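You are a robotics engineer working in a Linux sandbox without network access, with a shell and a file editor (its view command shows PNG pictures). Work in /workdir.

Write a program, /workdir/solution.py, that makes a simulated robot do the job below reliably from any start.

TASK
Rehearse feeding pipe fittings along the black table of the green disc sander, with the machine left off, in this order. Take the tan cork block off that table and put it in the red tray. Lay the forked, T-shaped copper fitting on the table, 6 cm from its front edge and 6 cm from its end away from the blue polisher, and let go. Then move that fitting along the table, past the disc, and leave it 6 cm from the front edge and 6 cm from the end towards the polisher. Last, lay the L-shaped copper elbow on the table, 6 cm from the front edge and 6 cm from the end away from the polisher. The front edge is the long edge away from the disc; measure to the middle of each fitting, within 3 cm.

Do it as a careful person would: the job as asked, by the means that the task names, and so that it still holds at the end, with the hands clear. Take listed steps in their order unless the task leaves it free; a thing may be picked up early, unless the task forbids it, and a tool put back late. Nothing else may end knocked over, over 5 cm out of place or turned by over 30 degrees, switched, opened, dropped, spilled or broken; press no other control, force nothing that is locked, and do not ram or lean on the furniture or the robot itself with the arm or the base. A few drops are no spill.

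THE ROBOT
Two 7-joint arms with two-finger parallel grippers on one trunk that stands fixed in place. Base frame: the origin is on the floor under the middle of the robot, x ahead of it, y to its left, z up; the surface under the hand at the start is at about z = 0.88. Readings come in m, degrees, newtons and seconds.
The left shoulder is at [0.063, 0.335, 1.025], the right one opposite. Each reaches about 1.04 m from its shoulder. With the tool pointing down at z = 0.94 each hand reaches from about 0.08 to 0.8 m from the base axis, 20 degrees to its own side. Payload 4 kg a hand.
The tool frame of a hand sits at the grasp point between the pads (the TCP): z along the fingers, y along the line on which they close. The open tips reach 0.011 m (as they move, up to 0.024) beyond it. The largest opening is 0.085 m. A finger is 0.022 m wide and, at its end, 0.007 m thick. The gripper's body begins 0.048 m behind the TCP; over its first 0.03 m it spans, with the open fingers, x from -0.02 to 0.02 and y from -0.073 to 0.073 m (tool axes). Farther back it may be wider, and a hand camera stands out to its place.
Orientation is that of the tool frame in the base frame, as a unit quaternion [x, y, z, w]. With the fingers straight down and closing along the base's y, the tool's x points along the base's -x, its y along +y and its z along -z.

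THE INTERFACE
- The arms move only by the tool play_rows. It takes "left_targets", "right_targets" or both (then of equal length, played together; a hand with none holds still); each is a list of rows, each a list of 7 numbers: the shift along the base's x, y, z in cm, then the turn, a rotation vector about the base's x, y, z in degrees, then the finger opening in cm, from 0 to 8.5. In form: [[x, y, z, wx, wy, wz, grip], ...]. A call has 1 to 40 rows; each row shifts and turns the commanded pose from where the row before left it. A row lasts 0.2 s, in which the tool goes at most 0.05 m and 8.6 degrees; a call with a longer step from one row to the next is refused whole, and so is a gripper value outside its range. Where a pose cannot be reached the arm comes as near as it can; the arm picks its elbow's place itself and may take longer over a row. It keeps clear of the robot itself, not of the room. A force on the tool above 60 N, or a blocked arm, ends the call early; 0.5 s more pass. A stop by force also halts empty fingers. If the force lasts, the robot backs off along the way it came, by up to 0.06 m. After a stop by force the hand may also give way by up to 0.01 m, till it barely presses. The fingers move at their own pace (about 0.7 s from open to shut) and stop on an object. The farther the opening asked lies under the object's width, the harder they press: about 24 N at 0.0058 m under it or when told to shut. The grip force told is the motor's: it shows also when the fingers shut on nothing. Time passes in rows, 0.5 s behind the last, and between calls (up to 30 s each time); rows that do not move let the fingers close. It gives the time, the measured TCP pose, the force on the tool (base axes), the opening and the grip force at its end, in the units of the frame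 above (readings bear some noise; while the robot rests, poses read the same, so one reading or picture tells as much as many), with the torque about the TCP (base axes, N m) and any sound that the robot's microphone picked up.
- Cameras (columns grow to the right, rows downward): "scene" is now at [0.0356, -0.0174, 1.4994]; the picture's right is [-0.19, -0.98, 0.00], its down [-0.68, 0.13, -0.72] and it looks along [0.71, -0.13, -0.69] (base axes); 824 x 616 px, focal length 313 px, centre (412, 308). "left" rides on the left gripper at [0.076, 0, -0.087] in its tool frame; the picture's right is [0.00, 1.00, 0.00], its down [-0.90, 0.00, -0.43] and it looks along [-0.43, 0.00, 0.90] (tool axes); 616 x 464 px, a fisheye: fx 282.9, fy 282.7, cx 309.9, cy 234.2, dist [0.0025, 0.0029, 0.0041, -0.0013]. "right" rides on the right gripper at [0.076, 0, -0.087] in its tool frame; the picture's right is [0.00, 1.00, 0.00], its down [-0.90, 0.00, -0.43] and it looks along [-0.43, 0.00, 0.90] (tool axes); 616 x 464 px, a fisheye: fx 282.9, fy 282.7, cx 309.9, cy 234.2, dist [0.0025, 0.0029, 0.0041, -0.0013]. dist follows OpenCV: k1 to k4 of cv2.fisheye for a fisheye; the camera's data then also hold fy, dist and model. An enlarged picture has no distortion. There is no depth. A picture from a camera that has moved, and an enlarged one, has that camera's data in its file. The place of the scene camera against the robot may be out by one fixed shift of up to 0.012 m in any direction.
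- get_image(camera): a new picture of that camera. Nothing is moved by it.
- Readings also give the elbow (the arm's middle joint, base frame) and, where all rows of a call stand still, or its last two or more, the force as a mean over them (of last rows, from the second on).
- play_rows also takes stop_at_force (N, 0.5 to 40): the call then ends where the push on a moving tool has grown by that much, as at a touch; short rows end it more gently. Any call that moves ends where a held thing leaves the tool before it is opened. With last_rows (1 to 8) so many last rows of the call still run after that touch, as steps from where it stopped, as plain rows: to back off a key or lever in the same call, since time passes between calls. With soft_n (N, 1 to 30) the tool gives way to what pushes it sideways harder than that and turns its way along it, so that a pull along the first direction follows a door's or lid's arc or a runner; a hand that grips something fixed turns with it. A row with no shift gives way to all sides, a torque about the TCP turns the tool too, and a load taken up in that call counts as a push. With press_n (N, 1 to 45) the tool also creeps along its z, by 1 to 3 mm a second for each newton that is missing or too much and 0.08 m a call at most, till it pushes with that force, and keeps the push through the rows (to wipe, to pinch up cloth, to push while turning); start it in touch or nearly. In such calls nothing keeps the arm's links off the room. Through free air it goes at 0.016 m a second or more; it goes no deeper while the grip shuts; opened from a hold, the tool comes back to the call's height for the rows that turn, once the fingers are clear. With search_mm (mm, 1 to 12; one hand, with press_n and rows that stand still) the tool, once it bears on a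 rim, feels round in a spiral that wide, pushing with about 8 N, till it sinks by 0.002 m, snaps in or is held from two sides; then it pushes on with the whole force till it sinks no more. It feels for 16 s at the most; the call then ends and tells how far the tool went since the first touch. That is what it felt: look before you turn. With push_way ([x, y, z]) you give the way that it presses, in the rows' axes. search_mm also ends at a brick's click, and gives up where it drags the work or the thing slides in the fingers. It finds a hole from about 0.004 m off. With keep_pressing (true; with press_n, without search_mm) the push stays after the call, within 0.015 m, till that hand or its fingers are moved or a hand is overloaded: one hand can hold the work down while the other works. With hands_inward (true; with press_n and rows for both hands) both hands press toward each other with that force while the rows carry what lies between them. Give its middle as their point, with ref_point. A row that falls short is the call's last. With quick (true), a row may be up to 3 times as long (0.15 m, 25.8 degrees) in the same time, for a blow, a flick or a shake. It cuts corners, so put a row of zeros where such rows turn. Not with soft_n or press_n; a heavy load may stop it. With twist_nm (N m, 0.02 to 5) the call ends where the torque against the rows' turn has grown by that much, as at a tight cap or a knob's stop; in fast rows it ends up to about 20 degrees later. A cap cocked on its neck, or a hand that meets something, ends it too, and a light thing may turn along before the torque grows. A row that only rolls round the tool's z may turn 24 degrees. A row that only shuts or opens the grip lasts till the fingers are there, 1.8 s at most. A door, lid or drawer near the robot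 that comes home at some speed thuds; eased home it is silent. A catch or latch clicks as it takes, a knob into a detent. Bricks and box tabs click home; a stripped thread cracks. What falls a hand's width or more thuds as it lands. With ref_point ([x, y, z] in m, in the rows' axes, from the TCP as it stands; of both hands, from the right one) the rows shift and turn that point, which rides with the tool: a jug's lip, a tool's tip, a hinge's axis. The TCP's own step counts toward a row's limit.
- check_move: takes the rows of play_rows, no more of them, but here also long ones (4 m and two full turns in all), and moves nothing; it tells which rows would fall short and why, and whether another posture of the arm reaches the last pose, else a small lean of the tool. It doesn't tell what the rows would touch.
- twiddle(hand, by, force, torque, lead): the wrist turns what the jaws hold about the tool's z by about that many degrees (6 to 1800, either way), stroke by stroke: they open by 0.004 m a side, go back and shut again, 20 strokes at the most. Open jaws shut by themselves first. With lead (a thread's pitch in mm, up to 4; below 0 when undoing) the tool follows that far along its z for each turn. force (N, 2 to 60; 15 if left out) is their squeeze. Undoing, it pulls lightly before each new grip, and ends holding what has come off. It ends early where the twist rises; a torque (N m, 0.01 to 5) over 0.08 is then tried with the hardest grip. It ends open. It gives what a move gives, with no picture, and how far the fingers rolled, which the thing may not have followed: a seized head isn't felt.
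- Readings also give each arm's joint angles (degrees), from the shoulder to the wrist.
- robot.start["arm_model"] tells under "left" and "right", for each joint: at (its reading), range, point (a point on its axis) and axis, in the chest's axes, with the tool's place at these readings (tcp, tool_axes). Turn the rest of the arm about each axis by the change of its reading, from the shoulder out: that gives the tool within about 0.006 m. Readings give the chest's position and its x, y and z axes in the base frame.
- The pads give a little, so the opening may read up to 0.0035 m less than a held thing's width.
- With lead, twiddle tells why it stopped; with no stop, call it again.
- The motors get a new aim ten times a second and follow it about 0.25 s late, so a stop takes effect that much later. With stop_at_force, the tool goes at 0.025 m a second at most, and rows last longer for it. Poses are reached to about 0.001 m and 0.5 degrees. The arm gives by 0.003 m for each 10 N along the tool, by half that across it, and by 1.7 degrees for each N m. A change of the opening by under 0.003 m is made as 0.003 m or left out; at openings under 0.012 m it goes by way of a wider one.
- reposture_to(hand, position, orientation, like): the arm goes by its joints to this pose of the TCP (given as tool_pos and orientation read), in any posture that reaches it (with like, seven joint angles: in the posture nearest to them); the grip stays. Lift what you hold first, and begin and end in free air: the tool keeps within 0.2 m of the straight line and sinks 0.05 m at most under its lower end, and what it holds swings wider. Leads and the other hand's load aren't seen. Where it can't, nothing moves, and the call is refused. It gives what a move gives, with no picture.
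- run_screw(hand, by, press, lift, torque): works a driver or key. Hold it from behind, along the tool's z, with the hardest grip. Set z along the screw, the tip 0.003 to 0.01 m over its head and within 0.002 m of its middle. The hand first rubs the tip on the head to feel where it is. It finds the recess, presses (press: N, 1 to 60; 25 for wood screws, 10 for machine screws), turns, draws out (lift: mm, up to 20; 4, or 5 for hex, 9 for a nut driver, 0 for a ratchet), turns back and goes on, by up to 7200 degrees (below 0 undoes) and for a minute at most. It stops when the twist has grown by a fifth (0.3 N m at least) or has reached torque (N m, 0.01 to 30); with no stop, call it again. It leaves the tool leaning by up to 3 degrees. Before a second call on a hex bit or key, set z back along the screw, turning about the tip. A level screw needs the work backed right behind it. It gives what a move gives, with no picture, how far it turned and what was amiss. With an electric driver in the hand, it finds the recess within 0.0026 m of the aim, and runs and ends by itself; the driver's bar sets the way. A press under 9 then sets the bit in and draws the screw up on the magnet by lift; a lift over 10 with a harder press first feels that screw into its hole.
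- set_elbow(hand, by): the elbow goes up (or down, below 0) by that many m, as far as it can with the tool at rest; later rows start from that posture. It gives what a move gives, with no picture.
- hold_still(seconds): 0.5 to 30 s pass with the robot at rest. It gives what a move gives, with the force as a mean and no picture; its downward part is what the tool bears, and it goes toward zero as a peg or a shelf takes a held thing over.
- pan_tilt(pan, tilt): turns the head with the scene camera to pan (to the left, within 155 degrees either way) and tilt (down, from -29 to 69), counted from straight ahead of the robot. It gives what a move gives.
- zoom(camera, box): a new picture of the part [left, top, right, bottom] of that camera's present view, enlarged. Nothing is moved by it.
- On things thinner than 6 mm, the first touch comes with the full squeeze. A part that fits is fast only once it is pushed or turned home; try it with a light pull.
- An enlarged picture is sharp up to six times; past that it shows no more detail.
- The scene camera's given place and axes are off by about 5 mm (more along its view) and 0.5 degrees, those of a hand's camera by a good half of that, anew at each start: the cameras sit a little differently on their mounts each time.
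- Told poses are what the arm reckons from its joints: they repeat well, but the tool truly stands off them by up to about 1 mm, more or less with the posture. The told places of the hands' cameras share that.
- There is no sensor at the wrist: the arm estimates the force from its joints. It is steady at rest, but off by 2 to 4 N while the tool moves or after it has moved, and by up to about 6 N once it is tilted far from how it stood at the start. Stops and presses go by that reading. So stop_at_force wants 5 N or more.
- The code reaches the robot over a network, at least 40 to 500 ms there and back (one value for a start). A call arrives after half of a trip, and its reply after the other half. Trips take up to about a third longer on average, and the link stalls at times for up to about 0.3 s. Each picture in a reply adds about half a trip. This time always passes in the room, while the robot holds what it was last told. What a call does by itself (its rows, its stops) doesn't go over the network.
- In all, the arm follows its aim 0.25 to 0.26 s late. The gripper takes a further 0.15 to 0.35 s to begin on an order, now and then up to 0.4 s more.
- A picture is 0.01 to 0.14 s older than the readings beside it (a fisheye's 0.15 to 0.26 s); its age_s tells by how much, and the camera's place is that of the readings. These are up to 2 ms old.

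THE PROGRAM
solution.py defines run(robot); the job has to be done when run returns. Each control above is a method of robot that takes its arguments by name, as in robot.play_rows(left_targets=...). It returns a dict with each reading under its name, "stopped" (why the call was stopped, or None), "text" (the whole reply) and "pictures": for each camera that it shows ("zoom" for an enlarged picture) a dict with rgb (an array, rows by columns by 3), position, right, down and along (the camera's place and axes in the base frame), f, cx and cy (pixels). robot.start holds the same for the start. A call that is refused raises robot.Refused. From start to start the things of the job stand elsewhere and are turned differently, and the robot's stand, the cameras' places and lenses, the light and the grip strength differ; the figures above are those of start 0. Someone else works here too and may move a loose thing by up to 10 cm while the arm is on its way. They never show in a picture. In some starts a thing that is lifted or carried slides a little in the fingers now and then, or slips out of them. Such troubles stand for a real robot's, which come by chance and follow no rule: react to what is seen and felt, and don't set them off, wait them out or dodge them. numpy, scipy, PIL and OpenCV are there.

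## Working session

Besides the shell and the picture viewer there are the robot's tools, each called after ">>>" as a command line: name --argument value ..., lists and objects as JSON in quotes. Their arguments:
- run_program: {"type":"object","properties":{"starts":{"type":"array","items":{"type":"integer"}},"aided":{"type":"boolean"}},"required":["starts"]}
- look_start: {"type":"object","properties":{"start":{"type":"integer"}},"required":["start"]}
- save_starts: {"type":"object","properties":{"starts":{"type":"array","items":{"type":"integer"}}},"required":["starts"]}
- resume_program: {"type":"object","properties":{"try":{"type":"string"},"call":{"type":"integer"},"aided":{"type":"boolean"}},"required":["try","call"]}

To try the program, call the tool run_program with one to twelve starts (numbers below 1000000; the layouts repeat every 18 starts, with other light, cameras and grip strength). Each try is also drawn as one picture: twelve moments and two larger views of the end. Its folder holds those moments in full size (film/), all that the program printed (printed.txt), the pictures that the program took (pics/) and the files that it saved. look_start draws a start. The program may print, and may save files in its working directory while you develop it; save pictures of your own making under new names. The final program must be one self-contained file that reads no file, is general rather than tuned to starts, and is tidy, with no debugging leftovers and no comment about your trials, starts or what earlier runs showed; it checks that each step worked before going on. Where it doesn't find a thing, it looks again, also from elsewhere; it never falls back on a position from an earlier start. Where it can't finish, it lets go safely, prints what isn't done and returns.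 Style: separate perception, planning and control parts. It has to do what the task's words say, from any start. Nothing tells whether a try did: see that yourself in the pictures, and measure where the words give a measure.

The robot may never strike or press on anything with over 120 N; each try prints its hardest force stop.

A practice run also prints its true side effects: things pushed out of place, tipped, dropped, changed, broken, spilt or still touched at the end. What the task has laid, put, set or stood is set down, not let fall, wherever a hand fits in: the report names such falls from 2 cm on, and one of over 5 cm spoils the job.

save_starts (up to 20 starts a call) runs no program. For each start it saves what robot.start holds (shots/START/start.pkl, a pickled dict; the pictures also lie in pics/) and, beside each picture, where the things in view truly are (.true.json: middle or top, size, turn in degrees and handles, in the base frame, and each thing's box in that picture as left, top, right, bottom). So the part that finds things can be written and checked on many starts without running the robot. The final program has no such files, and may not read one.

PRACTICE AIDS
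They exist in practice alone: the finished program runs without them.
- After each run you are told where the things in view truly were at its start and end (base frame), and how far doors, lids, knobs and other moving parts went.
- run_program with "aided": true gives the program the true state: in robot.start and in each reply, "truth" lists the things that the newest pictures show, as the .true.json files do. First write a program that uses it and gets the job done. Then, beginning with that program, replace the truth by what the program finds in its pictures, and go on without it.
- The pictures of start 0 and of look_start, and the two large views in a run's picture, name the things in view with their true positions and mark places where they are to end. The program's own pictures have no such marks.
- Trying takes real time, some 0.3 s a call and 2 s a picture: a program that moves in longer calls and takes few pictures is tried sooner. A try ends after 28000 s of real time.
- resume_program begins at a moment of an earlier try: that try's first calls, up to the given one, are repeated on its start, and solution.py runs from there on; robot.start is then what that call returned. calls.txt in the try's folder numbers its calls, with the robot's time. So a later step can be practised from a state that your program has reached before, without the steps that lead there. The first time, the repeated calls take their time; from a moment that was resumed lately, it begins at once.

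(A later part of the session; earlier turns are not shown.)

>>> run_program --starts '[200,201,202,203,204,205,206,207,208,209,210,211]'

```text
start 200: the program ran to its end; ended at 186 s after 92 calls; force stops 0; side effects: none; picture: runs/022_start200/film.png
truly, at the start (base frame, m): cork sanding block middle [0.584, 0.147, 1.094], turned -119.0 degrees; red knob tray middle [0.492, -0.154, 0.897], turned 120.0 degrees; copper tee middle [0.419, 0.187, 0.889], turned -12.0 degrees; sander table top [0.61, 0.1, 1.08], turned -90.0 degrees; copper elbow middle [0.501, 0.28, 0.889], turned 100.0 degrees; dull salvaged pull middle [0.409, 0.044, 0.9], turned -92.0 degrees; sanding disc middle [0.701, 0.1, 1.1], turned to 0.0 degrees (shut 0.0, open 360.0); oak offcut middle [0.428, 0.443, 0.891], turned -89.0 degrees
truly, at the end (base frame, m): cork sanding block middle [0.491, -0.159, 0.898], turned -105.0 degrees; red knob tray middle [0.492, -0.154, 0.897], turned 119.0 degrees; copper tee middle [0.602, 0.019, 1.089], turned -43.0 degrees; sander table top [0.61, 0.1, 1.08], turned -90.0 degrees; copper elbow middle [0.603, 0.192, 1.089], turned 105.0 degrees; oak offcut middle [0.428, 0.443, 0.891], turned -89.0 degrees; tan tack cloth middle [0.482, -0.697, 0.883], its own corners [[0.389, -0.786, 0.883], [0.566, -0.791, 0.883], [0.573, -0.614, 0.883], [0.396, -0.609, 0.884]], 100% lying open
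truly, parts that move: sanding disc turns from 0 (shut) to 360 (open) degrees: 0 at the start, 0 to 0 on the way, 0 at the end; disc sander stop button slides from 0 (shut) to 3 (open) mm: -0 at the start, -0 to -0 on the way, -0 at the end; disc sander start button slides from 0 (shut) to 3 (open) mm: -0 at the start, -0 to -0 on the way, -0 at the end; polisher switch turns from -25 (shut) to 25 (open) degrees: -25 at the start, -25 to -25 on the way, -25 at the end; polishing mop turns from 0 (shut) to 360 (open) degrees: 0 at the start, 0 to 0 on the way, 0 at the end; clamps drawer slides from 0 (shut) to 306 (open) mm: 0 at the start, 0 to 0 on the way, 0 at the end; spanners drawer slides from 0 (shut) to 306 (open) mm: 0 at the start, 0 to 0 on the way, 0 at the end; hinge borer cup bit turns from 0 (shut) to 360 (open) degrees: 0 at the start, 0 to 0 on the way, 0 at the end
Now: put the cork block in the red tray
Now: lay the tee on the table at the end away from the polisher
Now: move the tee along the table to the end towards the polisher
Now: lay the elbow on the table at the end away from the polisher
Done: put the cork block in the red tray
Done: lay the tee on the table at the end away from the polisher
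Done: move the tee along the table to the end towards the polisher
Done: lay the elbow on the table at the end away from the polisher

start 201: the program ran to its end; ended at 188 s after 96 calls; force stops 0; side effects: none; picture: runs/022_start201/film.png
truly, at the start (base frame, m): cork sanding block middle [0.614, -0.003, 1.094], turned 8.0 degrees; red knob tray middle [0.468, -0.296, 0.897], turned -90.0 degrees; copper tee middle [0.488, 0.048, 0.889], turned -22.0 degrees; sander table top [0.61, 0.05, 1.08], turned -90.0 degrees; copper elbow middle [0.513, 0.26, 0.889], turned -133.0 degrees; dull salvaged pull middle [0.409, -0.017, 0.9], turned -92.0 degrees; sanding disc middle [0.701, 0.05, 1.1], turned to 0.0 degrees (shut 0.0, open 360.0); disc sander start button middle [0.603, 0.132, 0.93], slid to -0.0 (shut 0.0, open 0.003); disc sander stop button middle [0.603, 0.088, 0.93], slid to -0.0 (shut 0.0, open 0.003); oak offcut middle [0.428, 0.393, 0.891], turned -89.0 degrees
truly, at the end (base frame, m): cork sanding block middle [0.468, -0.295, 0.898], turned 91.0 degrees; red knob tray middle [0.468, -0.296, 0.897], turned -90.0 degrees; copper tee middle [0.604, -0.038, 1.089], turned 14.0 degrees; sander table top [0.61, 0.05, 1.08], turned -90.0 degrees; copper elbow middle [0.598, 0.132, 1.089], turned -140.0 degrees; oak offcut middle [0.428, 0.393, 0.891], turned -89.0 degrees
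truly, parts that move: sanding disc turns from 0 (shut) to 360 (open) degrees: 0 at the start, 0 to 0 on the way, 0 at the end; disc sander start button slides from 0 (shut) to 3 (open) mm: -0 at the start, -0 to -0 on the way, -0 at the end; disc sander stop button slides from 0 (shut) to 3 (open) mm: -0 at the start, -0 to -0 on the way, -0 at the end; polisher switch turns from -25 (shut) to 25 (open) degrees: -25 at the start, -25 to -25 on the way, -25 at the end; polishing mop turns from 0 (shut) to 360 (open) degrees: 0 at the start, 0 to 0 on the way, 0 at the end; clamps drawer slides from 0 (shut) to 306 (open) mm: 0 at the start, 0 to 0 on the way, 0 at the end; spanners drawer slides from 0 (shut) to 306 (open) mm: 0 at the start, 0 to 0 on the way, 0 at the end; hinge borer cup bit turns from 0 (shut) to 360 (open) degrees: 0 at the start, 0 to 0 on the way, 0 at the end
Now: put the cork block in the red tray
Now: lay the tee on the table at the end away from the polisher
Now: move the tee along the table to the end towards the polisher
Now: lay the elbow on the table at the end away from the polisher
Done: put the cork block in the red tray
Done: lay the tee on the table at the end away from the polisher
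Done: move the tee along the table to the end towards the polisher
Done: lay the elbow on the table at the end away from the polisher

start 202: the program ran to its end; ended at 187 s after 96 calls; force stops 0; side effects: none; picture: runs/022_start202/film.png
truly, at the start (base frame, m): cork sanding block middle [0.535, 0.085, 1.094], turned 41.0 degrees; red knob tray middle [0.381, -0.392, 0.897], turned -112.0 degrees; copper tee middle [0.384, 0.077, 0.889], turned -72.0 degrees; sander table top [0.51, 0.1, 1.08], turned -90.0 degrees; copper elbow middle [0.283, 0.226, 0.889], turned -90.0 degrees; sanding disc middle [0.601, 0.1, 1.1], turned to 0.0 degrees (shut 0.0, open 360.0); disc sander start button middle [0.503, 0.182, 0.93], slid to -0.0 (shut 0.0, open 0.003); dull salvaged pull middle [0.309, -0.044, 0.9], turned -92.0 degrees; disc sander stop button middle [0.503, 0.138, 0.93], slid to -0.0 (shut 0.0, open 0.003); polisher switch middle [0.505, -0.37, 0.933], turned to -25.0 degrees (shut -25.0, open 25.0)
truly, at the end (base frame, m): cork sanding block middle [0.381, -0.391, 0.898], turned 67.0 degrees; red knob tray middle [0.381, -0.392, 0.897], turned -112.0 degrees; copper tee middle [0.504, 0.015, 1.089], turned -74.0 degrees; sander table top [0.51, 0.1, 1.08], turned -90.0 degrees; copper elbow middle [0.502, 0.187, 1.089], turned -138.0 degrees; oak offcut middle [0.328, 0.443, 0.891], turned -89.0 degrees; tan tack cloth middle [0.382, -0.697, 0.883], its own corners [[0.289, -0.786, 0.883], [0.466, -0.791, 0.883], [0.473, -0.614, 0.883], [0.296, -0.609, 0.884]], 100% lying open; polishing mop middle [0.61, -0.535, 1.07], turned to 0.0 degrees (shut 0.0, open 360.0); hinge borer head middle [0.618, 0.67, 1.154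], slid to -0.0 (shut 0.0, open 0.06); hinge borer cup bit middle [0.58, 0.67, 1.007], turned to 0.0 degrees (shut 0.0, open 360.0); polisher switch middle [0.505, -0.37, 0.933], turned to -25.0 degrees (shut -25.0, open 25.0)
truly, parts that move: sanding disc turns from 0 (shut) to 360 (open) degrees: 0 at the start, 0 to 0 on the way, 0 at the end; disc sander start button slides from 0 (shut) to 3 (open) mm: -0 at the start, -0 to -0 on the way, -0 at the end; disc sander stop button slides from 0 (shut) to 3 (open) mm: -0 at the start, -0 to -0 on the way, -0 at the end; polisher switch turns from -25 (shut) to 25 (open) degrees: -25 at the start, -25 to -25 on the way, -25 at the end; hinge borer head slides from 0 (shut) to 60 (open) mm: -0 at the start, -0 to -0 on the way, -0 at the end; hinge borer cup bit turns from 0 (shut) to 360 (open) degrees: 0 at the start, 0 to 0 on the way, 0 at the end; polishing mop turns from 0 (shut) to 360 (open) degrees: 0 at the start, 0 to 0 on the way, 0 at the end; clamps drawer slides from 0 (shut) to 306 (open) mm: 0 at the start, 0 to 0 on the way, 0 at the end
Now: put the cork block in the red tray
Now: lay the tee on the table at the end away from the polisher
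Now: move the tee along the table to the end towards the polisher
Now: lay the elbow on the table at the end away from the polisher
Done: put the cork block in the red tray
Done: lay the tee on the table at the end away from the polisher
Done: move the tee along the table to the end towards the polisher
Done: lay the elbow on the table at the end away from the polisher

start 203: the program ran to its end; ended at 187 s after 97 calls; force stops 0; side effects: none; picture: runs/022_start203/film.png
truly, at the start (base frame, m): cork sanding block middle [0.584, 0.131, 1.094], turned -177.0 degrees; red knob tray middle [0.448, -0.296, 0.897], turned -139.0 degrees; copper tee middle [0.502, 0.196, 0.889], turned -108.0 degrees; sander table top [0.61, 0.1, 1.08], turned -90.0 degrees; copper elbow middle [0.43, 0.281, 0.889], turned -9.0 degrees; dull salvaged pull middle [0.409, 0.092, 0.9], turned -92.0 degrees; sanding disc middle [0.701, 0.1, 1.1], turned to 0.0 degrees (shut 0.0, open 360.0); disc sander start button middle [0.603, 0.182, 0.93], slid to -0.0 (shut 0.0, open 0.003); disc sander stop button middle [0.603, 0.138, 0.93], slid to -0.0 (shut 0.0, open 0.003)
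truly, at the end (base frame, m): cork sanding block middle [0.445, -0.295, 0.898], turned 161.0 degrees; red knob tray middle [0.448, -0.296, 0.897], turned -139.0 degrees; copper tee middle [0.6, 0.013, 1.089], turned -77.0 degrees; sander table top [0.61, 0.1, 1.08], turned -90.0 degrees; copper elbow middle [0.606, 0.184, 1.089], turned 31.0 degrees; oak offcut middle [0.428, 0.443, 0.891], turned -89.0 degrees; tan tack cloth middle [0.482, -0.697, 0.883], its own corners [[0.389, -0.786, 0.883], [0.566, -0.791, 0.883], [0.573, -0.614, 0.883], [0.396, -0.609, 0.884]], 100% lying open
truly, parts that move: sanding disc turns from 0 (shut) to 360 (open) degrees: 0 at the start, 0 to 0 on the way, 0 at the end; disc sander start button slides from 0 (shut) to 3 (open) mm: -0 at the start, -0 to -0 on the way, -0 at the end; disc sander stop button slides from 0 (shut) to 3 (open) mm: -0 at the start, -0 to -0 on the way, -0 at the end; polisher switch turns from -25 (shut) to 25 (open) degrees: -25 at the start, -25 to -25 on the way, -25 at the end; clamps drawer slides from 0 (shut) to 306 (open) mm: 0 at the start, 0 to 0 on the way, 0 at the end; polishing mop turns from 0 (shut) to 360 (open) degrees: 0 at the start, 0 to 0 on the way, 0 at the end; spanners drawer slides from 0 (shut) to 306 (open) mm: 0 at the start, 0 to 0 on the way, 0 at the end; hinge borer cup bit turns from 0 (shut) to 360 (open) degrees: 0 at the start, 0 to 0 on the way, 0 at the end
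Now: put the cork block in the red tray
Now: lay the tee on the table at the end away from the polisher
Now: move the tee along the table to the end towards the polisher
Now: lay the elbow on the table at the end away from the polisher
Done: put the cork block in the red tray
Done: lay the tee on the table at the end away from the polisher
Done: move the tee along the table to the end towards the polisher
Done: lay the elbow on the table at the end away from the polisher

start 204: the program ran to its end; ended at 211 s after 94 calls; force stops 0; side effects: none; picture: runs/022_start204/film.png
truly, at the start (base frame, m): cork sanding block middle [0.533, 0.199, 1.094], turned 138.0 degrees; red knob tray middle [0.429, -0.327, 0.897], turned 92.0 degrees; copper tee middle [0.432, -0.114, 0.889], turned -36.0 degrees; sander table top [0.56, 0.15, 1.08], turned -90.0 degrees; copper elbow middle [0.447, 0.312, 0.889], turned -131.0 degrees; dull salvaged pull middle [0.359, -0.144, 0.9], turned -92.0 degrees; sanding disc middle [0.651, 0.15, 1.1], turned to 0.0 degrees (shut 0.0, open 360.0); disc sander stop button middle [0.553, 0.188, 0.93], slid to -0.0 (shut 0.0, open 0.003); disc sander start button middle [0.553, 0.232, 0.93], slid to -0.0 (shut 0.0, open 0.003)
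truly, at the end (base frame, m): cork sanding block middle [0.429, -0.325, 0.898], turned 138.0 degrees; red knob tray middle [0.429, -0.327, 0.897], turned 92.0 degrees; copper tee middle [0.554, 0.064, 1.089], turned -59.0 degrees; sander table top [0.56, 0.15, 1.08], turned -90.0 degrees; copper elbow middle [0.546, 0.234, 1.089], turned -138.0 degrees; oak offcut middle [0.378, 0.493, 0.891], turned -89.0 degrees; tan tack cloth middle [0.432, -0.647, 0.883], its own corners [[0.339, -0.736, 0.883], [0.516, -0.741, 0.883], [0.523, -0.564, 0.883], [0.346, -0.559, 0.884]], 100% lying open
truly, parts that move: sanding disc turns from 0 (shut) to 360 (open) degrees: 0 at the start, 0 to 0 on the way, 0 at the end; disc sander stop button slides from 0 (shut) to 3 (open) mm: -0 at the start, -0 to -0 on the way, -0 at the end; disc sander start button slides from 0 (shut) to 3 (open) mm: -0 at the start, -0 to -0 on the way, -0 at the end; polisher switch turns from -25 (shut) to 25 (open) degrees: -25 at the start, -25 to -25 on the way, -25 at the end; polishing mop turns from 0 (shut) to 360 (open) degrees: 0 at the start, 0 to 0 on the way, 0 at the end; clamps drawer slides from 0 (shut) to 306 (open) mm: 0 at the start, 0 to 0 on the way, 0 at the end; spanners drawer slides from 0 (shut) to 306 (open) mm: 0 at the start, 0 to 0 on the way, 0 at the end; hinge borer cup bit turns from 0 (shut) to 360 (open) degrees: 0 at the start, 0 to 0 on the way, 0 at the end
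Now: put the cork block in the red tray
Now: lay the tee on the table at the end away from the polisher
Now: move the tee along the table to the end towards the polisher
Now: lay the elbow on the table at the end away from the polisher
Done: put the cork block in the red tray
Done: lay the tee on the table at the end away from the polisher
Done: move the tee along the table to the end towards the polisher
Done: lay the elbow on the table at the end away from the polisher

start 205: the program ran to its end; ended at 179 s after 90 calls; force stops 0; side effects: none; picture: runs/022_start205/film.png
truly, at the start (base frame, m): cork sanding block middle [0.572, 0.043, 1.094], turned 38.0 degrees; red knob tray middle [0.429, -0.306, 0.897], turned -6.0 degrees; copper tee middle [0.465, -0.008, 0.889], turned -99.0 degrees; sander table top [0.56, 0.15, 1.08], turned -90.0 degrees; copper elbow middle [0.425, 0.244, 0.889], turned -60.0 degrees; sanding disc middle [0.651, 0.15, 1.1], turned to 0.0 degrees (shut 0.0, open 360.0); dull salvaged pull middle [0.359, -0.142, 0.9], turned -92.0 degrees; disc sander stop button middle [0.553, 0.188, 0.93], slid to -0.0 (shut 0.0, open 0.003); disc sander start button middle [0.553, 0.232, 0.93], slid to -0.0 (shut 0.0, open 0.003); polisher switch middle [0.555, -0.32, 0.933], turned to -25.0 degrees (shut -25.0, open 25.0)
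truly, at the end (base frame, m): cork sanding block middle [0.43, -0.305, 0.898], turned 82.0 degrees; red knob tray middle [0.429, -0.306, 0.897], turned -6.0 degrees; copper tee middle [0.556, 0.065, 1.089], turned -105.0 degrees; sander table top [0.56, 0.15, 1.08], turned -90.0 degrees; copper elbow middle [0.552, 0.23, 1.089], turned -64.0 degrees; oak offcut middle [0.378, 0.493, 0.891], turned -89.0 degrees; tan tack cloth middle [0.432, -0.647, 0.883], its own corners [[0.339, -0.736, 0.883], [0.516, -0.741, 0.883], [0.523, -0.564, 0.883], [0.346, -0.559, 0.884]], 100% lying open
truly, parts that move: sanding disc turns from 0 (shut) to 360 (open) degrees: 0 at the start, 0 to 0 on the way, 0 at the end; disc sander stop button slides from 0 (shut) to 3 (open) mm: -0 at the start, -0 to -0 on the way, -0 at the end; disc sander start button slides from 0 (shut) to 3 (open) mm: -0 at the start, -0 to -0 on the way, -0 at the end; polisher switch turns from -25 (shut) to 25 (open) degrees: -25 at the start, -25 to -25 on the way, -25 at the end; clamps drawer slides from 0 (shut) to 306 (open) mm: 0 at the start, 0 to 0 on the way, 0 at the end; polishing mop turns from 0 (shut) to 360 (open) degrees: 0 at the start, 0 to 0 on the way, 0 at the end; spanners drawer slides from 0 (shut) to 306 (open) mm: 0 at the start, 0 to 0 on the way, 0 at the end
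Now: put the cork block in the red tray
Now: lay the tee on the table at the end away from the polisher
Now: move the tee along the table to the end towards the polisher
Now: lay the elbow on the table at the end away from the polisher
Done: put the cork block in the red tray
Done: lay the tee on the table at the end away from the polisher
Done: move the tee along the table to the end towards the polisher
Done: lay the elbow on the table at the end away from the polisher

start 206: the program ran to its end; ended at 170 s after 91 calls; force stops 0; side effects: none; picture: runs/022_start206/film.png
truly, at the start (base frame, m): cork sanding block middle [0.629, 0.119, 1.094], turned 33.0 degrees; red knob tray middle [0.484, -0.417, 0.897], turned 98.0 degrees; copper tee middle [0.49, -0.229, 0.889], turned 50.0 degrees; sander table top [0.61, 0.05, 1.08], turned -90.0 degrees; copper elbow middle [0.444, 0.073, 0.889], turned -179.0 degrees; dull salvaged pull middle [0.409, -0.203, 0.9], turned -92.0 degrees; hinge borer head middle [0.718, 0.62, 1.154], slid to -0.0 (shut 0.0, open 0.06); oak offcut middle [0.428, 0.393, 0.891], turned -89.0 degrees; hinge borer cup bit middle [0.68, 0.62, 1.007], turned to 0.0 degrees (shut 0.0, open 360.0); sanding disc middle [0.701, 0.05, 1.1], turned to 0.0 degrees (shut 0.0, open 360.0)
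truly, at the end (base frame, m): cork sanding block middle [0.484, -0.422, 0.898], turned 52.0 degrees; red knob tray middle [0.484, -0.417, 0.897], turned 98.0 degrees; copper tee middle [0.6, -0.034, 1.089], turned 45.0 degrees; sander table top [0.61, 0.05, 1.08], turned -90.0 degrees; copper elbow middle [0.599, 0.139, 1.089], turned -165.0 degrees; oak offcut middle [0.428, 0.393, 0.891], turned -89.0 degrees
truly, parts that move: hinge borer head slides from 0 (shut) to 60 (open) mm: -0 at the start, -0 to -0 on the way, -0 at the end; hinge borer cup bit turns from 0 (shut) to 360 (open) degrees: 0 at the start, 0 to 0 on the way, 0 at the end; sanding disc turns from 0 (shut) to 360 (open) degrees: 0 at the start, 0 to 0 on the way, 0 at the end; disc sander stop button slides from 0 (shut) to 3 (open) mm: -0 at the start, -0 to -0 on the way, -0 at the end; disc sander start button slides from 0 (shut) to 3 (open) mm: -0 at the start, -0 to -0 on the way, -0 at the end; polisher switch turns from -25 (shut) to 25 (open) degrees: -25 at the start, -25 to -25 on the way, -25 at the end; polishing mop turns from 0 (shut) to 360 (open) degrees: 0 at the start, 0 to 0 on the way, 0 at the end; clamps drawer slides from 0 (shut) to 306 (open) mm: 0 at the start, 0 to 0 on the way, 0 at the end
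Now: put the cork block in the red tray
Now: lay the tee on the table at the end away from the polisher
Now: move the tee along the table to the end towards the polisher
Now: lay the elbow on the table at the end away from the polisher
Done: put the cork block in the red tray
Done: lay the tee on the table at the end away from the polisher
Done: move the tee along the table to the end towards the polisher
Done: lay the elbow on the table at the end away from the polisher

start 207: the program ran to its end; ended at 211 s after 102 calls; force stops 0; side effects: none; picture: runs/022_start207/film.png
truly, at the start (base frame, m): cork sanding block middle [0.574, 0.077, 1.094], turned -78.0 degrees; red knob tray middle [0.484, -0.317, 0.897], turned -114.0 degrees; copper tee middle [0.474, 0.039, 0.889], turned -180.0 degrees; sander table top [0.61, 0.1, 1.08], turned -90.0 degrees; copper elbow middle [0.479, 0.221, 0.889], turned -148.0 degrees; dull salvaged pull middle [0.409, 0.045, 0.9], turned -92.0 degrees; sanding disc middle [0.701, 0.1, 1.1], turned to 0.0 degrees (shut 0.0, open 360.0); disc sander start button middle [0.603, 0.182, 0.93], slid to -0.0 (shut 0.0, open 0.003); disc sander stop button middle [0.603, 0.138, 0.93], slid to -0.0 (shut 0.0, open 0.003)
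truly, at the end (base frame, m): cork sanding block middle [0.485, -0.318, 0.898], turned -54.0 degrees; red knob tray middle [0.484, -0.317, 0.897], turned -113.0 degrees; copper tee middle [0.602, 0.016, 1.089], turned -151.0 degrees; sander table top [0.61, 0.1, 1.08], turned -90.0 degrees; copper elbow middle [0.592, 0.189, 1.089], turned -154.0 degrees; oak offcut middle [0.428, 0.443, 0.891], turned -89.0 degrees; tan tack cloth middle [0.482, -0.697, 0.883], its own corners [[0.389, -0.786, 0.883], [0.566, -0.791, 0.883], [0.573, -0.614, 0.883], [0.396, -0.609, 0.884]], 100% lying open
truly, parts that move: sanding disc turns from 0 (shut) to 360 (open) degrees: 0 at the start, 0 to 0 on the way, 0 at the end; disc sander start button slides from 0 (shut) to 3 (open) mm: -0 at the start, -0 to -0 on the way, -0 at the end; disc sander stop button slides from 0 (shut) to 3 (open) mm: -0 at the start, -0 to -0 on the way, -0 at the end; polisher switch turns from -25 (shut) to 25 (open) degrees: -25 at the start, -25 to -25 on the way, -25 at the end; clamps drawer slides from 0 (shut) to 306 (open) mm: 0 at the start, 0 to 0 on the way, 0 at the end; polishing mop turns from 0 (shut) to 360 (open) degrees: 0 at the start, 0 to 0 on the way, 0 at the end; spanners drawer slides from 0 (shut) to 306 (open) mm: 0 at the start, 0 to 0 on the way, 0 at the end
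Now: put the cork block in the red tray
Trouble: the cork block isn't seen where it was
Now: put the cork block in the red tray
Now: lay the tee on the table at the end away from the polisher
Now: move the tee along the table to the end towards the polisher
Now: lay the elbow on the table at the end away from the polisher
Done: put the cork block in the red tray
Done: lay the tee on the table at the end away from the polisher
Done: move the tee along the table to the end towards the polisher
Done: lay the elbow on the table at the end away from the polisher

start 208: the program ran to its end; ended at 182 s after 97 calls; force stops 0; side effects: none; picture: runs/022_start208/film.png
truly, at the start (base frame, m): cork sanding block middle [0.582, 0.052, 1.094], turned 18.0 degrees; red knob tray middle [0.378, -0.311, 0.897], turned -91.0 degrees; copper tee middle [0.454, 0.05, 0.889], turned -107.0 degrees; sander table top [0.56, 0.15, 1.08], turned -90.0 degrees; copper elbow middle [0.351, 0.276, 0.889], turned -56.0 degrees; sanding disc middle [0.651, 0.15, 1.1], turned to 0.0 degrees (shut 0.0, open 360.0); dull salvaged pull middle [0.396, 0.043, 0.9], turned -92.0 degrees; disc sander stop button middle [0.553, 0.188, 0.93], slid to -0.0 (shut 0.0, open 0.003); disc sander start button middle [0.553, 0.232, 0.93], slid to -0.0 (shut 0.0, open 0.003)
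truly, at the end (base frame, m): cork sanding block middle [0.382, -0.312, 0.898], turned -17.0 degrees; red knob tray middle [0.378, -0.311, 0.897], turned -91.0 degrees; copper tee middle [0.553, 0.068, 1.089], turned -59.0 degrees; sander table top [0.56, 0.15, 1.08], turned -90.0 degrees; copper elbow middle [0.55, 0.237, 1.089], turned -150.0 degrees; oak offcut middle [0.378, 0.493, 0.891], turned -89.0 degrees; tan tack cloth middle [0.432, -0.647, 0.883], its own corners [[0.339, -0.736, 0.883], [0.516, -0.741, 0.883], [0.523, -0.564, 0.883], [0.346, -0.559, 0.884]], 100% lying open
truly, parts that move: sanding disc turns from 0 (shut) to 360 (open) degrees: 0 at the start, 0 to 0 on the way, 0 at the end; disc sander stop button slides from 0 (shut) to 3 (open) mm: -0 at the start, -0 to -0 on the way, -0 at the end; disc sander start button slides from 0 (shut) to 3 (open) mm: -0 at the start, -0 to -0 on the way, -0 at the end; polisher switch turns from -25 (shut) to 25 (open) degrees: -25 at the start, -25 to -25 on the way, -25 at the end; clamps drawer slides from 0 (shut) to 306 (open) mm: 0 at the start, 0 to 0 on the way, 0 at the end; polishing mop turns from 0 (shut) to 360 (open) degrees: 0 at the start, 0 to 0 on the way, 0 at the end; spanners drawer slides from 0 (shut) to 306 (open) mm: 0 at the start, 0 to 0 on the way, 0 at the end
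Now: put the cork block in the red tray
Now: lay the tee on the table at the end away from the polisher
Now: move the tee along the table to the end towards the polisher
Now: lay the elbow on the table at the end away from the polisher
Done: put the cork block in the red tray
Done: lay the tee on the table at the end away from the polisher
Done: move the tee along the table to the end towards the polisher
Done: lay the elbow on the table at the end away from the polisher

start 209: the program ran to its end; ended at 199 s after 92 calls; force stops 0; side effects: none; picture: runs/022_start209/film.png
truly, at the start (base frame, m): cork sanding block middle [0.516, -0.017, 1.094], turned 158.0 degrees; red knob tray middle [0.371, -0.212, 0.897], turned 165.0 degrees; copper tee middle [0.289, 0.276, 0.889], turned 20.0 degrees; sander table top [0.51, 0.1, 1.08], turned -90.0 degrees; copper elbow middle [0.372, 0.137, 0.889], turned 35.0 degrees; sanding disc middle [0.601, 0.1, 1.1], turned to 0.0 degrees (shut 0.0, open 360.0); disc sander start button middle [0.503, 0.182, 0.93], slid to -0.0 (shut 0.0, open 0.003); dull salvaged pull middle [0.309, 0.027, 0.9], turned -92.0 degrees; disc sander stop button middle [0.503, 0.138, 0.93], slid to -0.0 (shut 0.0, open 0.003); oak offcut middle [0.328, 0.443, 0.891], turned -89.0 degrees
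truly, at the end (base frame, m): cork sanding block middle [0.374, -0.213, 0.898], turned 164.0 degrees; red knob tray middle [0.371, -0.212, 0.897], turned 165.0 degrees; copper tee middle [0.504, 0.022, 1.089], turned -44.0 degrees; sander table top [0.51, 0.1, 1.08], turned -90.0 degrees; copper elbow middle [0.506, 0.187, 1.089], turned 26.0 degrees; oak offcut middle [0.328, 0.443, 0.891], turned -89.0 degrees; tan tack cloth middle [0.382, -0.697, 0.883], its own corners [[0.289, -0.786, 0.883], [0.466, -0.791, 0.883], [0.473, -0.614, 0.883], [0.296, -0.609, 0.884]], 100% lying open; polishing mop middle [0.61, -0.535, 1.07], turned to 0.0 degrees (shut 0.0, open 360.0); hinge borer head middle [0.618, 0.67, 1.154], slid to -0.0 (shut 0.0, open 0.06); polisher switch middle [0.505, -0.37, 0.933], turned to -25.0 degrees (shut -25.0, open 25.0); hinge borer cup bit middle [0.58, 0.67, 1.007], turned to 0.0 degrees (shut 0.0, open 360.0)
truly, parts that move: sanding disc turns from 0 (shut) to 360 (open) degrees: 0 at the start, 0 to 0 on the way, 0 at the end; disc sander start button slides from 0 (shut) to 3 (open) mm: -0 at the start, -0 to -0 on the way, -0 at the end; disc sander stop button slides from 0 (shut) to 3 (open) mm: -0 at the start, -0 to -0 on the way, -0 at the end; hinge borer head slides from 0 (shut) to 60 (open) mm: -0 at the start, -0 to -0 on the way, -0 at the end; hinge borer cup bit turns from 0 (shut) to 360 (open) degrees: 0 at the start, 0 to 0 on the way, 0 at the end; polishing mop turns from 0 (shut) to 360 (open) degrees: 0 at the start, 0 to 0 on the way, 0 at the end; polisher switch turns from -25 (shut) to 25 (open) degrees: -25 at the start, -25 to -25 on the way, -25 at the end; clamps drawer slides from 0 (shut) to 306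 (open) mm: 0 at the start, 0 to 0 on the way, 0 at the end
Now: put the cork block in the red tray
Now: lay the tee on the table at the end away from the polisher
Now: move the tee along the table to the end towards the polisher
Now: lay the elbow on the table at the end away from the polisher
Done: put the cork block in the red tray
Done: lay the tee on the table at the end away from the polisher
Done: move the tee along the table to the end towards the polisher
Done: lay the elbow on the table at the end away from the polisher

start 210: the program ran to its end; ended at 162 s after 92 calls; force stops 0; side effects: none; picture: runs/022_start210/film.png
truly, at the start (base frame, m): cork sanding block middle [0.643, 0.066, 1.094], turned 123.0 degrees; red knob tray middle [0.47, -0.19, 0.897], turned -139.0 degrees; copper tee middle [0.408, 0.163, 0.889], turned 72.0 degrees; sander table top [0.61, 0.05, 1.08], turned -90.0 degrees; copper elbow middle [0.493, 0.146, 0.889], turned -92.0 degrees; dull salvaged pull middle [0.409, 0.021, 0.9], turned -92.0 degrees; sanding disc middle [0.701, 0.05, 1.1], turned to 0.0 degrees (shut 0.0, open 360.0); disc sander start button middle [0.603, 0.132, 0.93], slid to -0.0 (shut 0.0, open 0.003); disc sander stop button middle [0.603, 0.088, 0.93], slid to -0.0 (shut 0.0, open 0.003); oak offcut middle [0.428, 0.393, 0.891], turned -89.0 degrees
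truly, at the end (base frame, m): cork sanding block middle [0.473, -0.19, 0.898], turned 130.0 degrees; red knob tray middle [0.47, -0.191, 0.897], turned -139.0 degrees; copper tee middle [0.599, -0.031, 1.089], turned 105.0 degrees; sander table top [0.61, 0.05, 1.08], turned -90.0 degrees; copper elbow middle [0.597, 0.14, 1.089], turned -79.0 degrees; oak offcut middle [0.428, 0.393, 0.891], turned -89.0 degrees
truly, parts that move: sanding disc turns from 0 (shut) to 360 (open) degrees: 0 at the start, 0 to 0 on the way, 0 at the end; disc sander start button slides from 0 (shut) to 3 (open) mm: -0 at the start, -0 to -0 on the way, -0 at the end; disc sander stop button slides from 0 (shut) to 3 (open) mm: -0 at the start, -0 to -0 on the way, -0 at the end; polisher switch turns from -25 (shut) to 25 (open) degrees: -25 at the start, -25 to -25 on the way, -25 at the end; clamps drawer slides from 0 (shut) to 306 (open) mm: 0 at the start, 0 to 0 on the way, 0 at the end; spanners drawer slides from 0 (shut) to 306 (open) mm: 0 at the start, 0 to 0 on the way, 0 at the end; hinge borer head slides from 0 (shut) to 60 (open) mm: -0 at the start, -0 to -0 on the way, -0 at the end; hinge borer cup bit turns from 0 (shut) to 360 (open) degrees: 0 at the start, 0 to 0 on the way, 0 at the end
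Now: put the cork block in the red tray
Now: lay the tee on the table at the end away from the polisher
Now: move the tee along the table to the end towards the polisher
Now: lay the elbow on the table at the end away from the polisher
Done: put the cork block in the red tray
Done: lay the tee on the table at the end away from the polisher
Done: move the tee along the table to the end towards the polisher
Done: lay the elbow on the table at the end away from the polisher

start 211: the program ran to its end; ended at 149 s after 89 calls; force stops 0; side effects: none; picture: runs/022_start211/film.png
truly, at the start (base frame, m): cork sanding block middle [0.543, 0.125, 1.094], turned -158.0 degrees; red knob tray middle [0.424, -0.075, 0.897], turned 8.0 degrees; copper tee middle [0.42, 0.148, 0.889], turned 32.0 degrees; sander table top [0.56, 0.1, 1.08], turned -90.0 degrees; copper elbow middle [0.368, 0.301, 0.889], turned 62.0 degrees; sanding disc middle [0.651, 0.1, 1.1], turned to 0.0 degrees (shut 0.0, open 360.0); dull salvaged pull middle [0.359, 0.096, 0.9], turned -92.0 degrees; disc sander start button middle [0.553, 0.182, 0.93], slid to -0.0 (shut 0.0, open 0.003); disc sander stop button middle [0.553, 0.138, 0.93], slid to -0.0 (shut 0.0, open 0.003); oak offcut middle [0.378, 0.443, 0.891], turned -89.0 degrees
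truly, at the end (base frame, m): cork sanding block middle [0.421, -0.076, 0.898], turned -113.0 degrees; red knob tray middle [0.424, -0.076, 0.897], turned 8.0 degrees; copper tee middle [0.553, 0.022, 1.089], turned 27.0 degrees; sander table top [0.56, 0.1, 1.08], turned -90.0 degrees; copper elbow middle [0.557, 0.193, 1.089], turned 41.0 degrees; oak offcut middle [0.378, 0.443, 0.891], turned -89.0 degrees; tan tack cloth middle [0.432, -0.697, 0.883], its own corners [[0.339, -0.786, 0.883], [0.516, -0.791, 0.883], [0.523, -0.614, 0.883], [0.346, -0.609, 0.884]], 100% lying open
truly, parts that move: sanding disc turns from 0 (shut) to 360 (open) degrees: 0 at the start, 0 to 0 on the way, 0 at the end; disc sander start button slides from 0 (shut) to 3 (open) mm: -0 at the start, -0 to -0 on the way, -0 at the end; disc sander stop button slides from 0 (shut) to 3 (open) mm: -0 at the start, -0 to -0 on the way, -0 at the end; polisher switch turns from -25 (shut) to 25 (open) degrees: -25 at the start, -25 to -25 on the way, -25 at the end; clamps drawer slides from 0 (shut) to 306 (open) mm: 0 at the start, 0 to 0 on the way, 0 at the end; spanners drawer slides from 0 (shut) to 306 (open) mm: 0 at the start, 0 to 0 on the way, 0 at the end
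Now: put the cork block in the red tray
Now: lay the tee on the table at the end away from the polisher
Now: move the tee along the table to the end towards the polisher
Now: lay the elbow on the table at the end away from the polisher
Done: put the cork block in the red tray
Done: lay the tee on the table at the end away from the polisher
Done: move the tee along the table to the end towards the polisher
Done: lay the elbow on the table at the end away from the polisher
```

```bash
cd /workdir && ls runs | tail -15 && wc -l solution.py && cat runs/022_start207/printed.txt | head -60 && ls runs/022_start207/pics | head -80
```

```text
021_start143
021_start144
021_start145
022_start200
022_start201
022_start202
022_start203
022_start204
022_start205
022_start206
022_start207
022_start208
022_start209
022_start210
022_start211
1298 solution.py
Now: put the cork block in the red tray
Trouble: the cork block isn't seen where it was
Now: put the cork block in the red tray
Now: lay the tee on the table at the end away from the polisher
Now: move the tee along the table to the end towards the polisher
Now: lay the elbow on the table at the end away from the polisher
Done: put the cork block in the red tray
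Done: lay the tee on the table at the end away from the polisher
Done: move the tee along the table to the end towards the polisher
Done: lay the elbow on the table at the end away from the polisher
000_left.json
000_left.png
000_right.json
000_right.png
000_scene.json
000_scene.png
006_scene.json
006_scene.png
009_left.json
009_left.png
013_scene.json
013_scene.png
014_zoom.json
014_zoom.png
020_left.json
020_left.png
022_left.json
022_left.png
027_scene.json
027_scene.png
028_zoom.json
028_zoom.png
034_left.json
034_left.png
037_left.json
037_left.png
042_left.json
042_left.png
044_left.json
044_left.png
051_left.json
051_left.png
058_left.json
058_left.png
064_left.json
064_left.png
066_left.json
066_left.png
082_left.json
082_left.png
087_left.json
087_left.png
089_left.json
089_left.png
099_left.json
099_left.png
106_left.json
106_left.png
108_left.json
108_left.png
124_left.json
124_left.png
127_scene.json
127_scene.png
128_zoom.json
128_zoom.png
```

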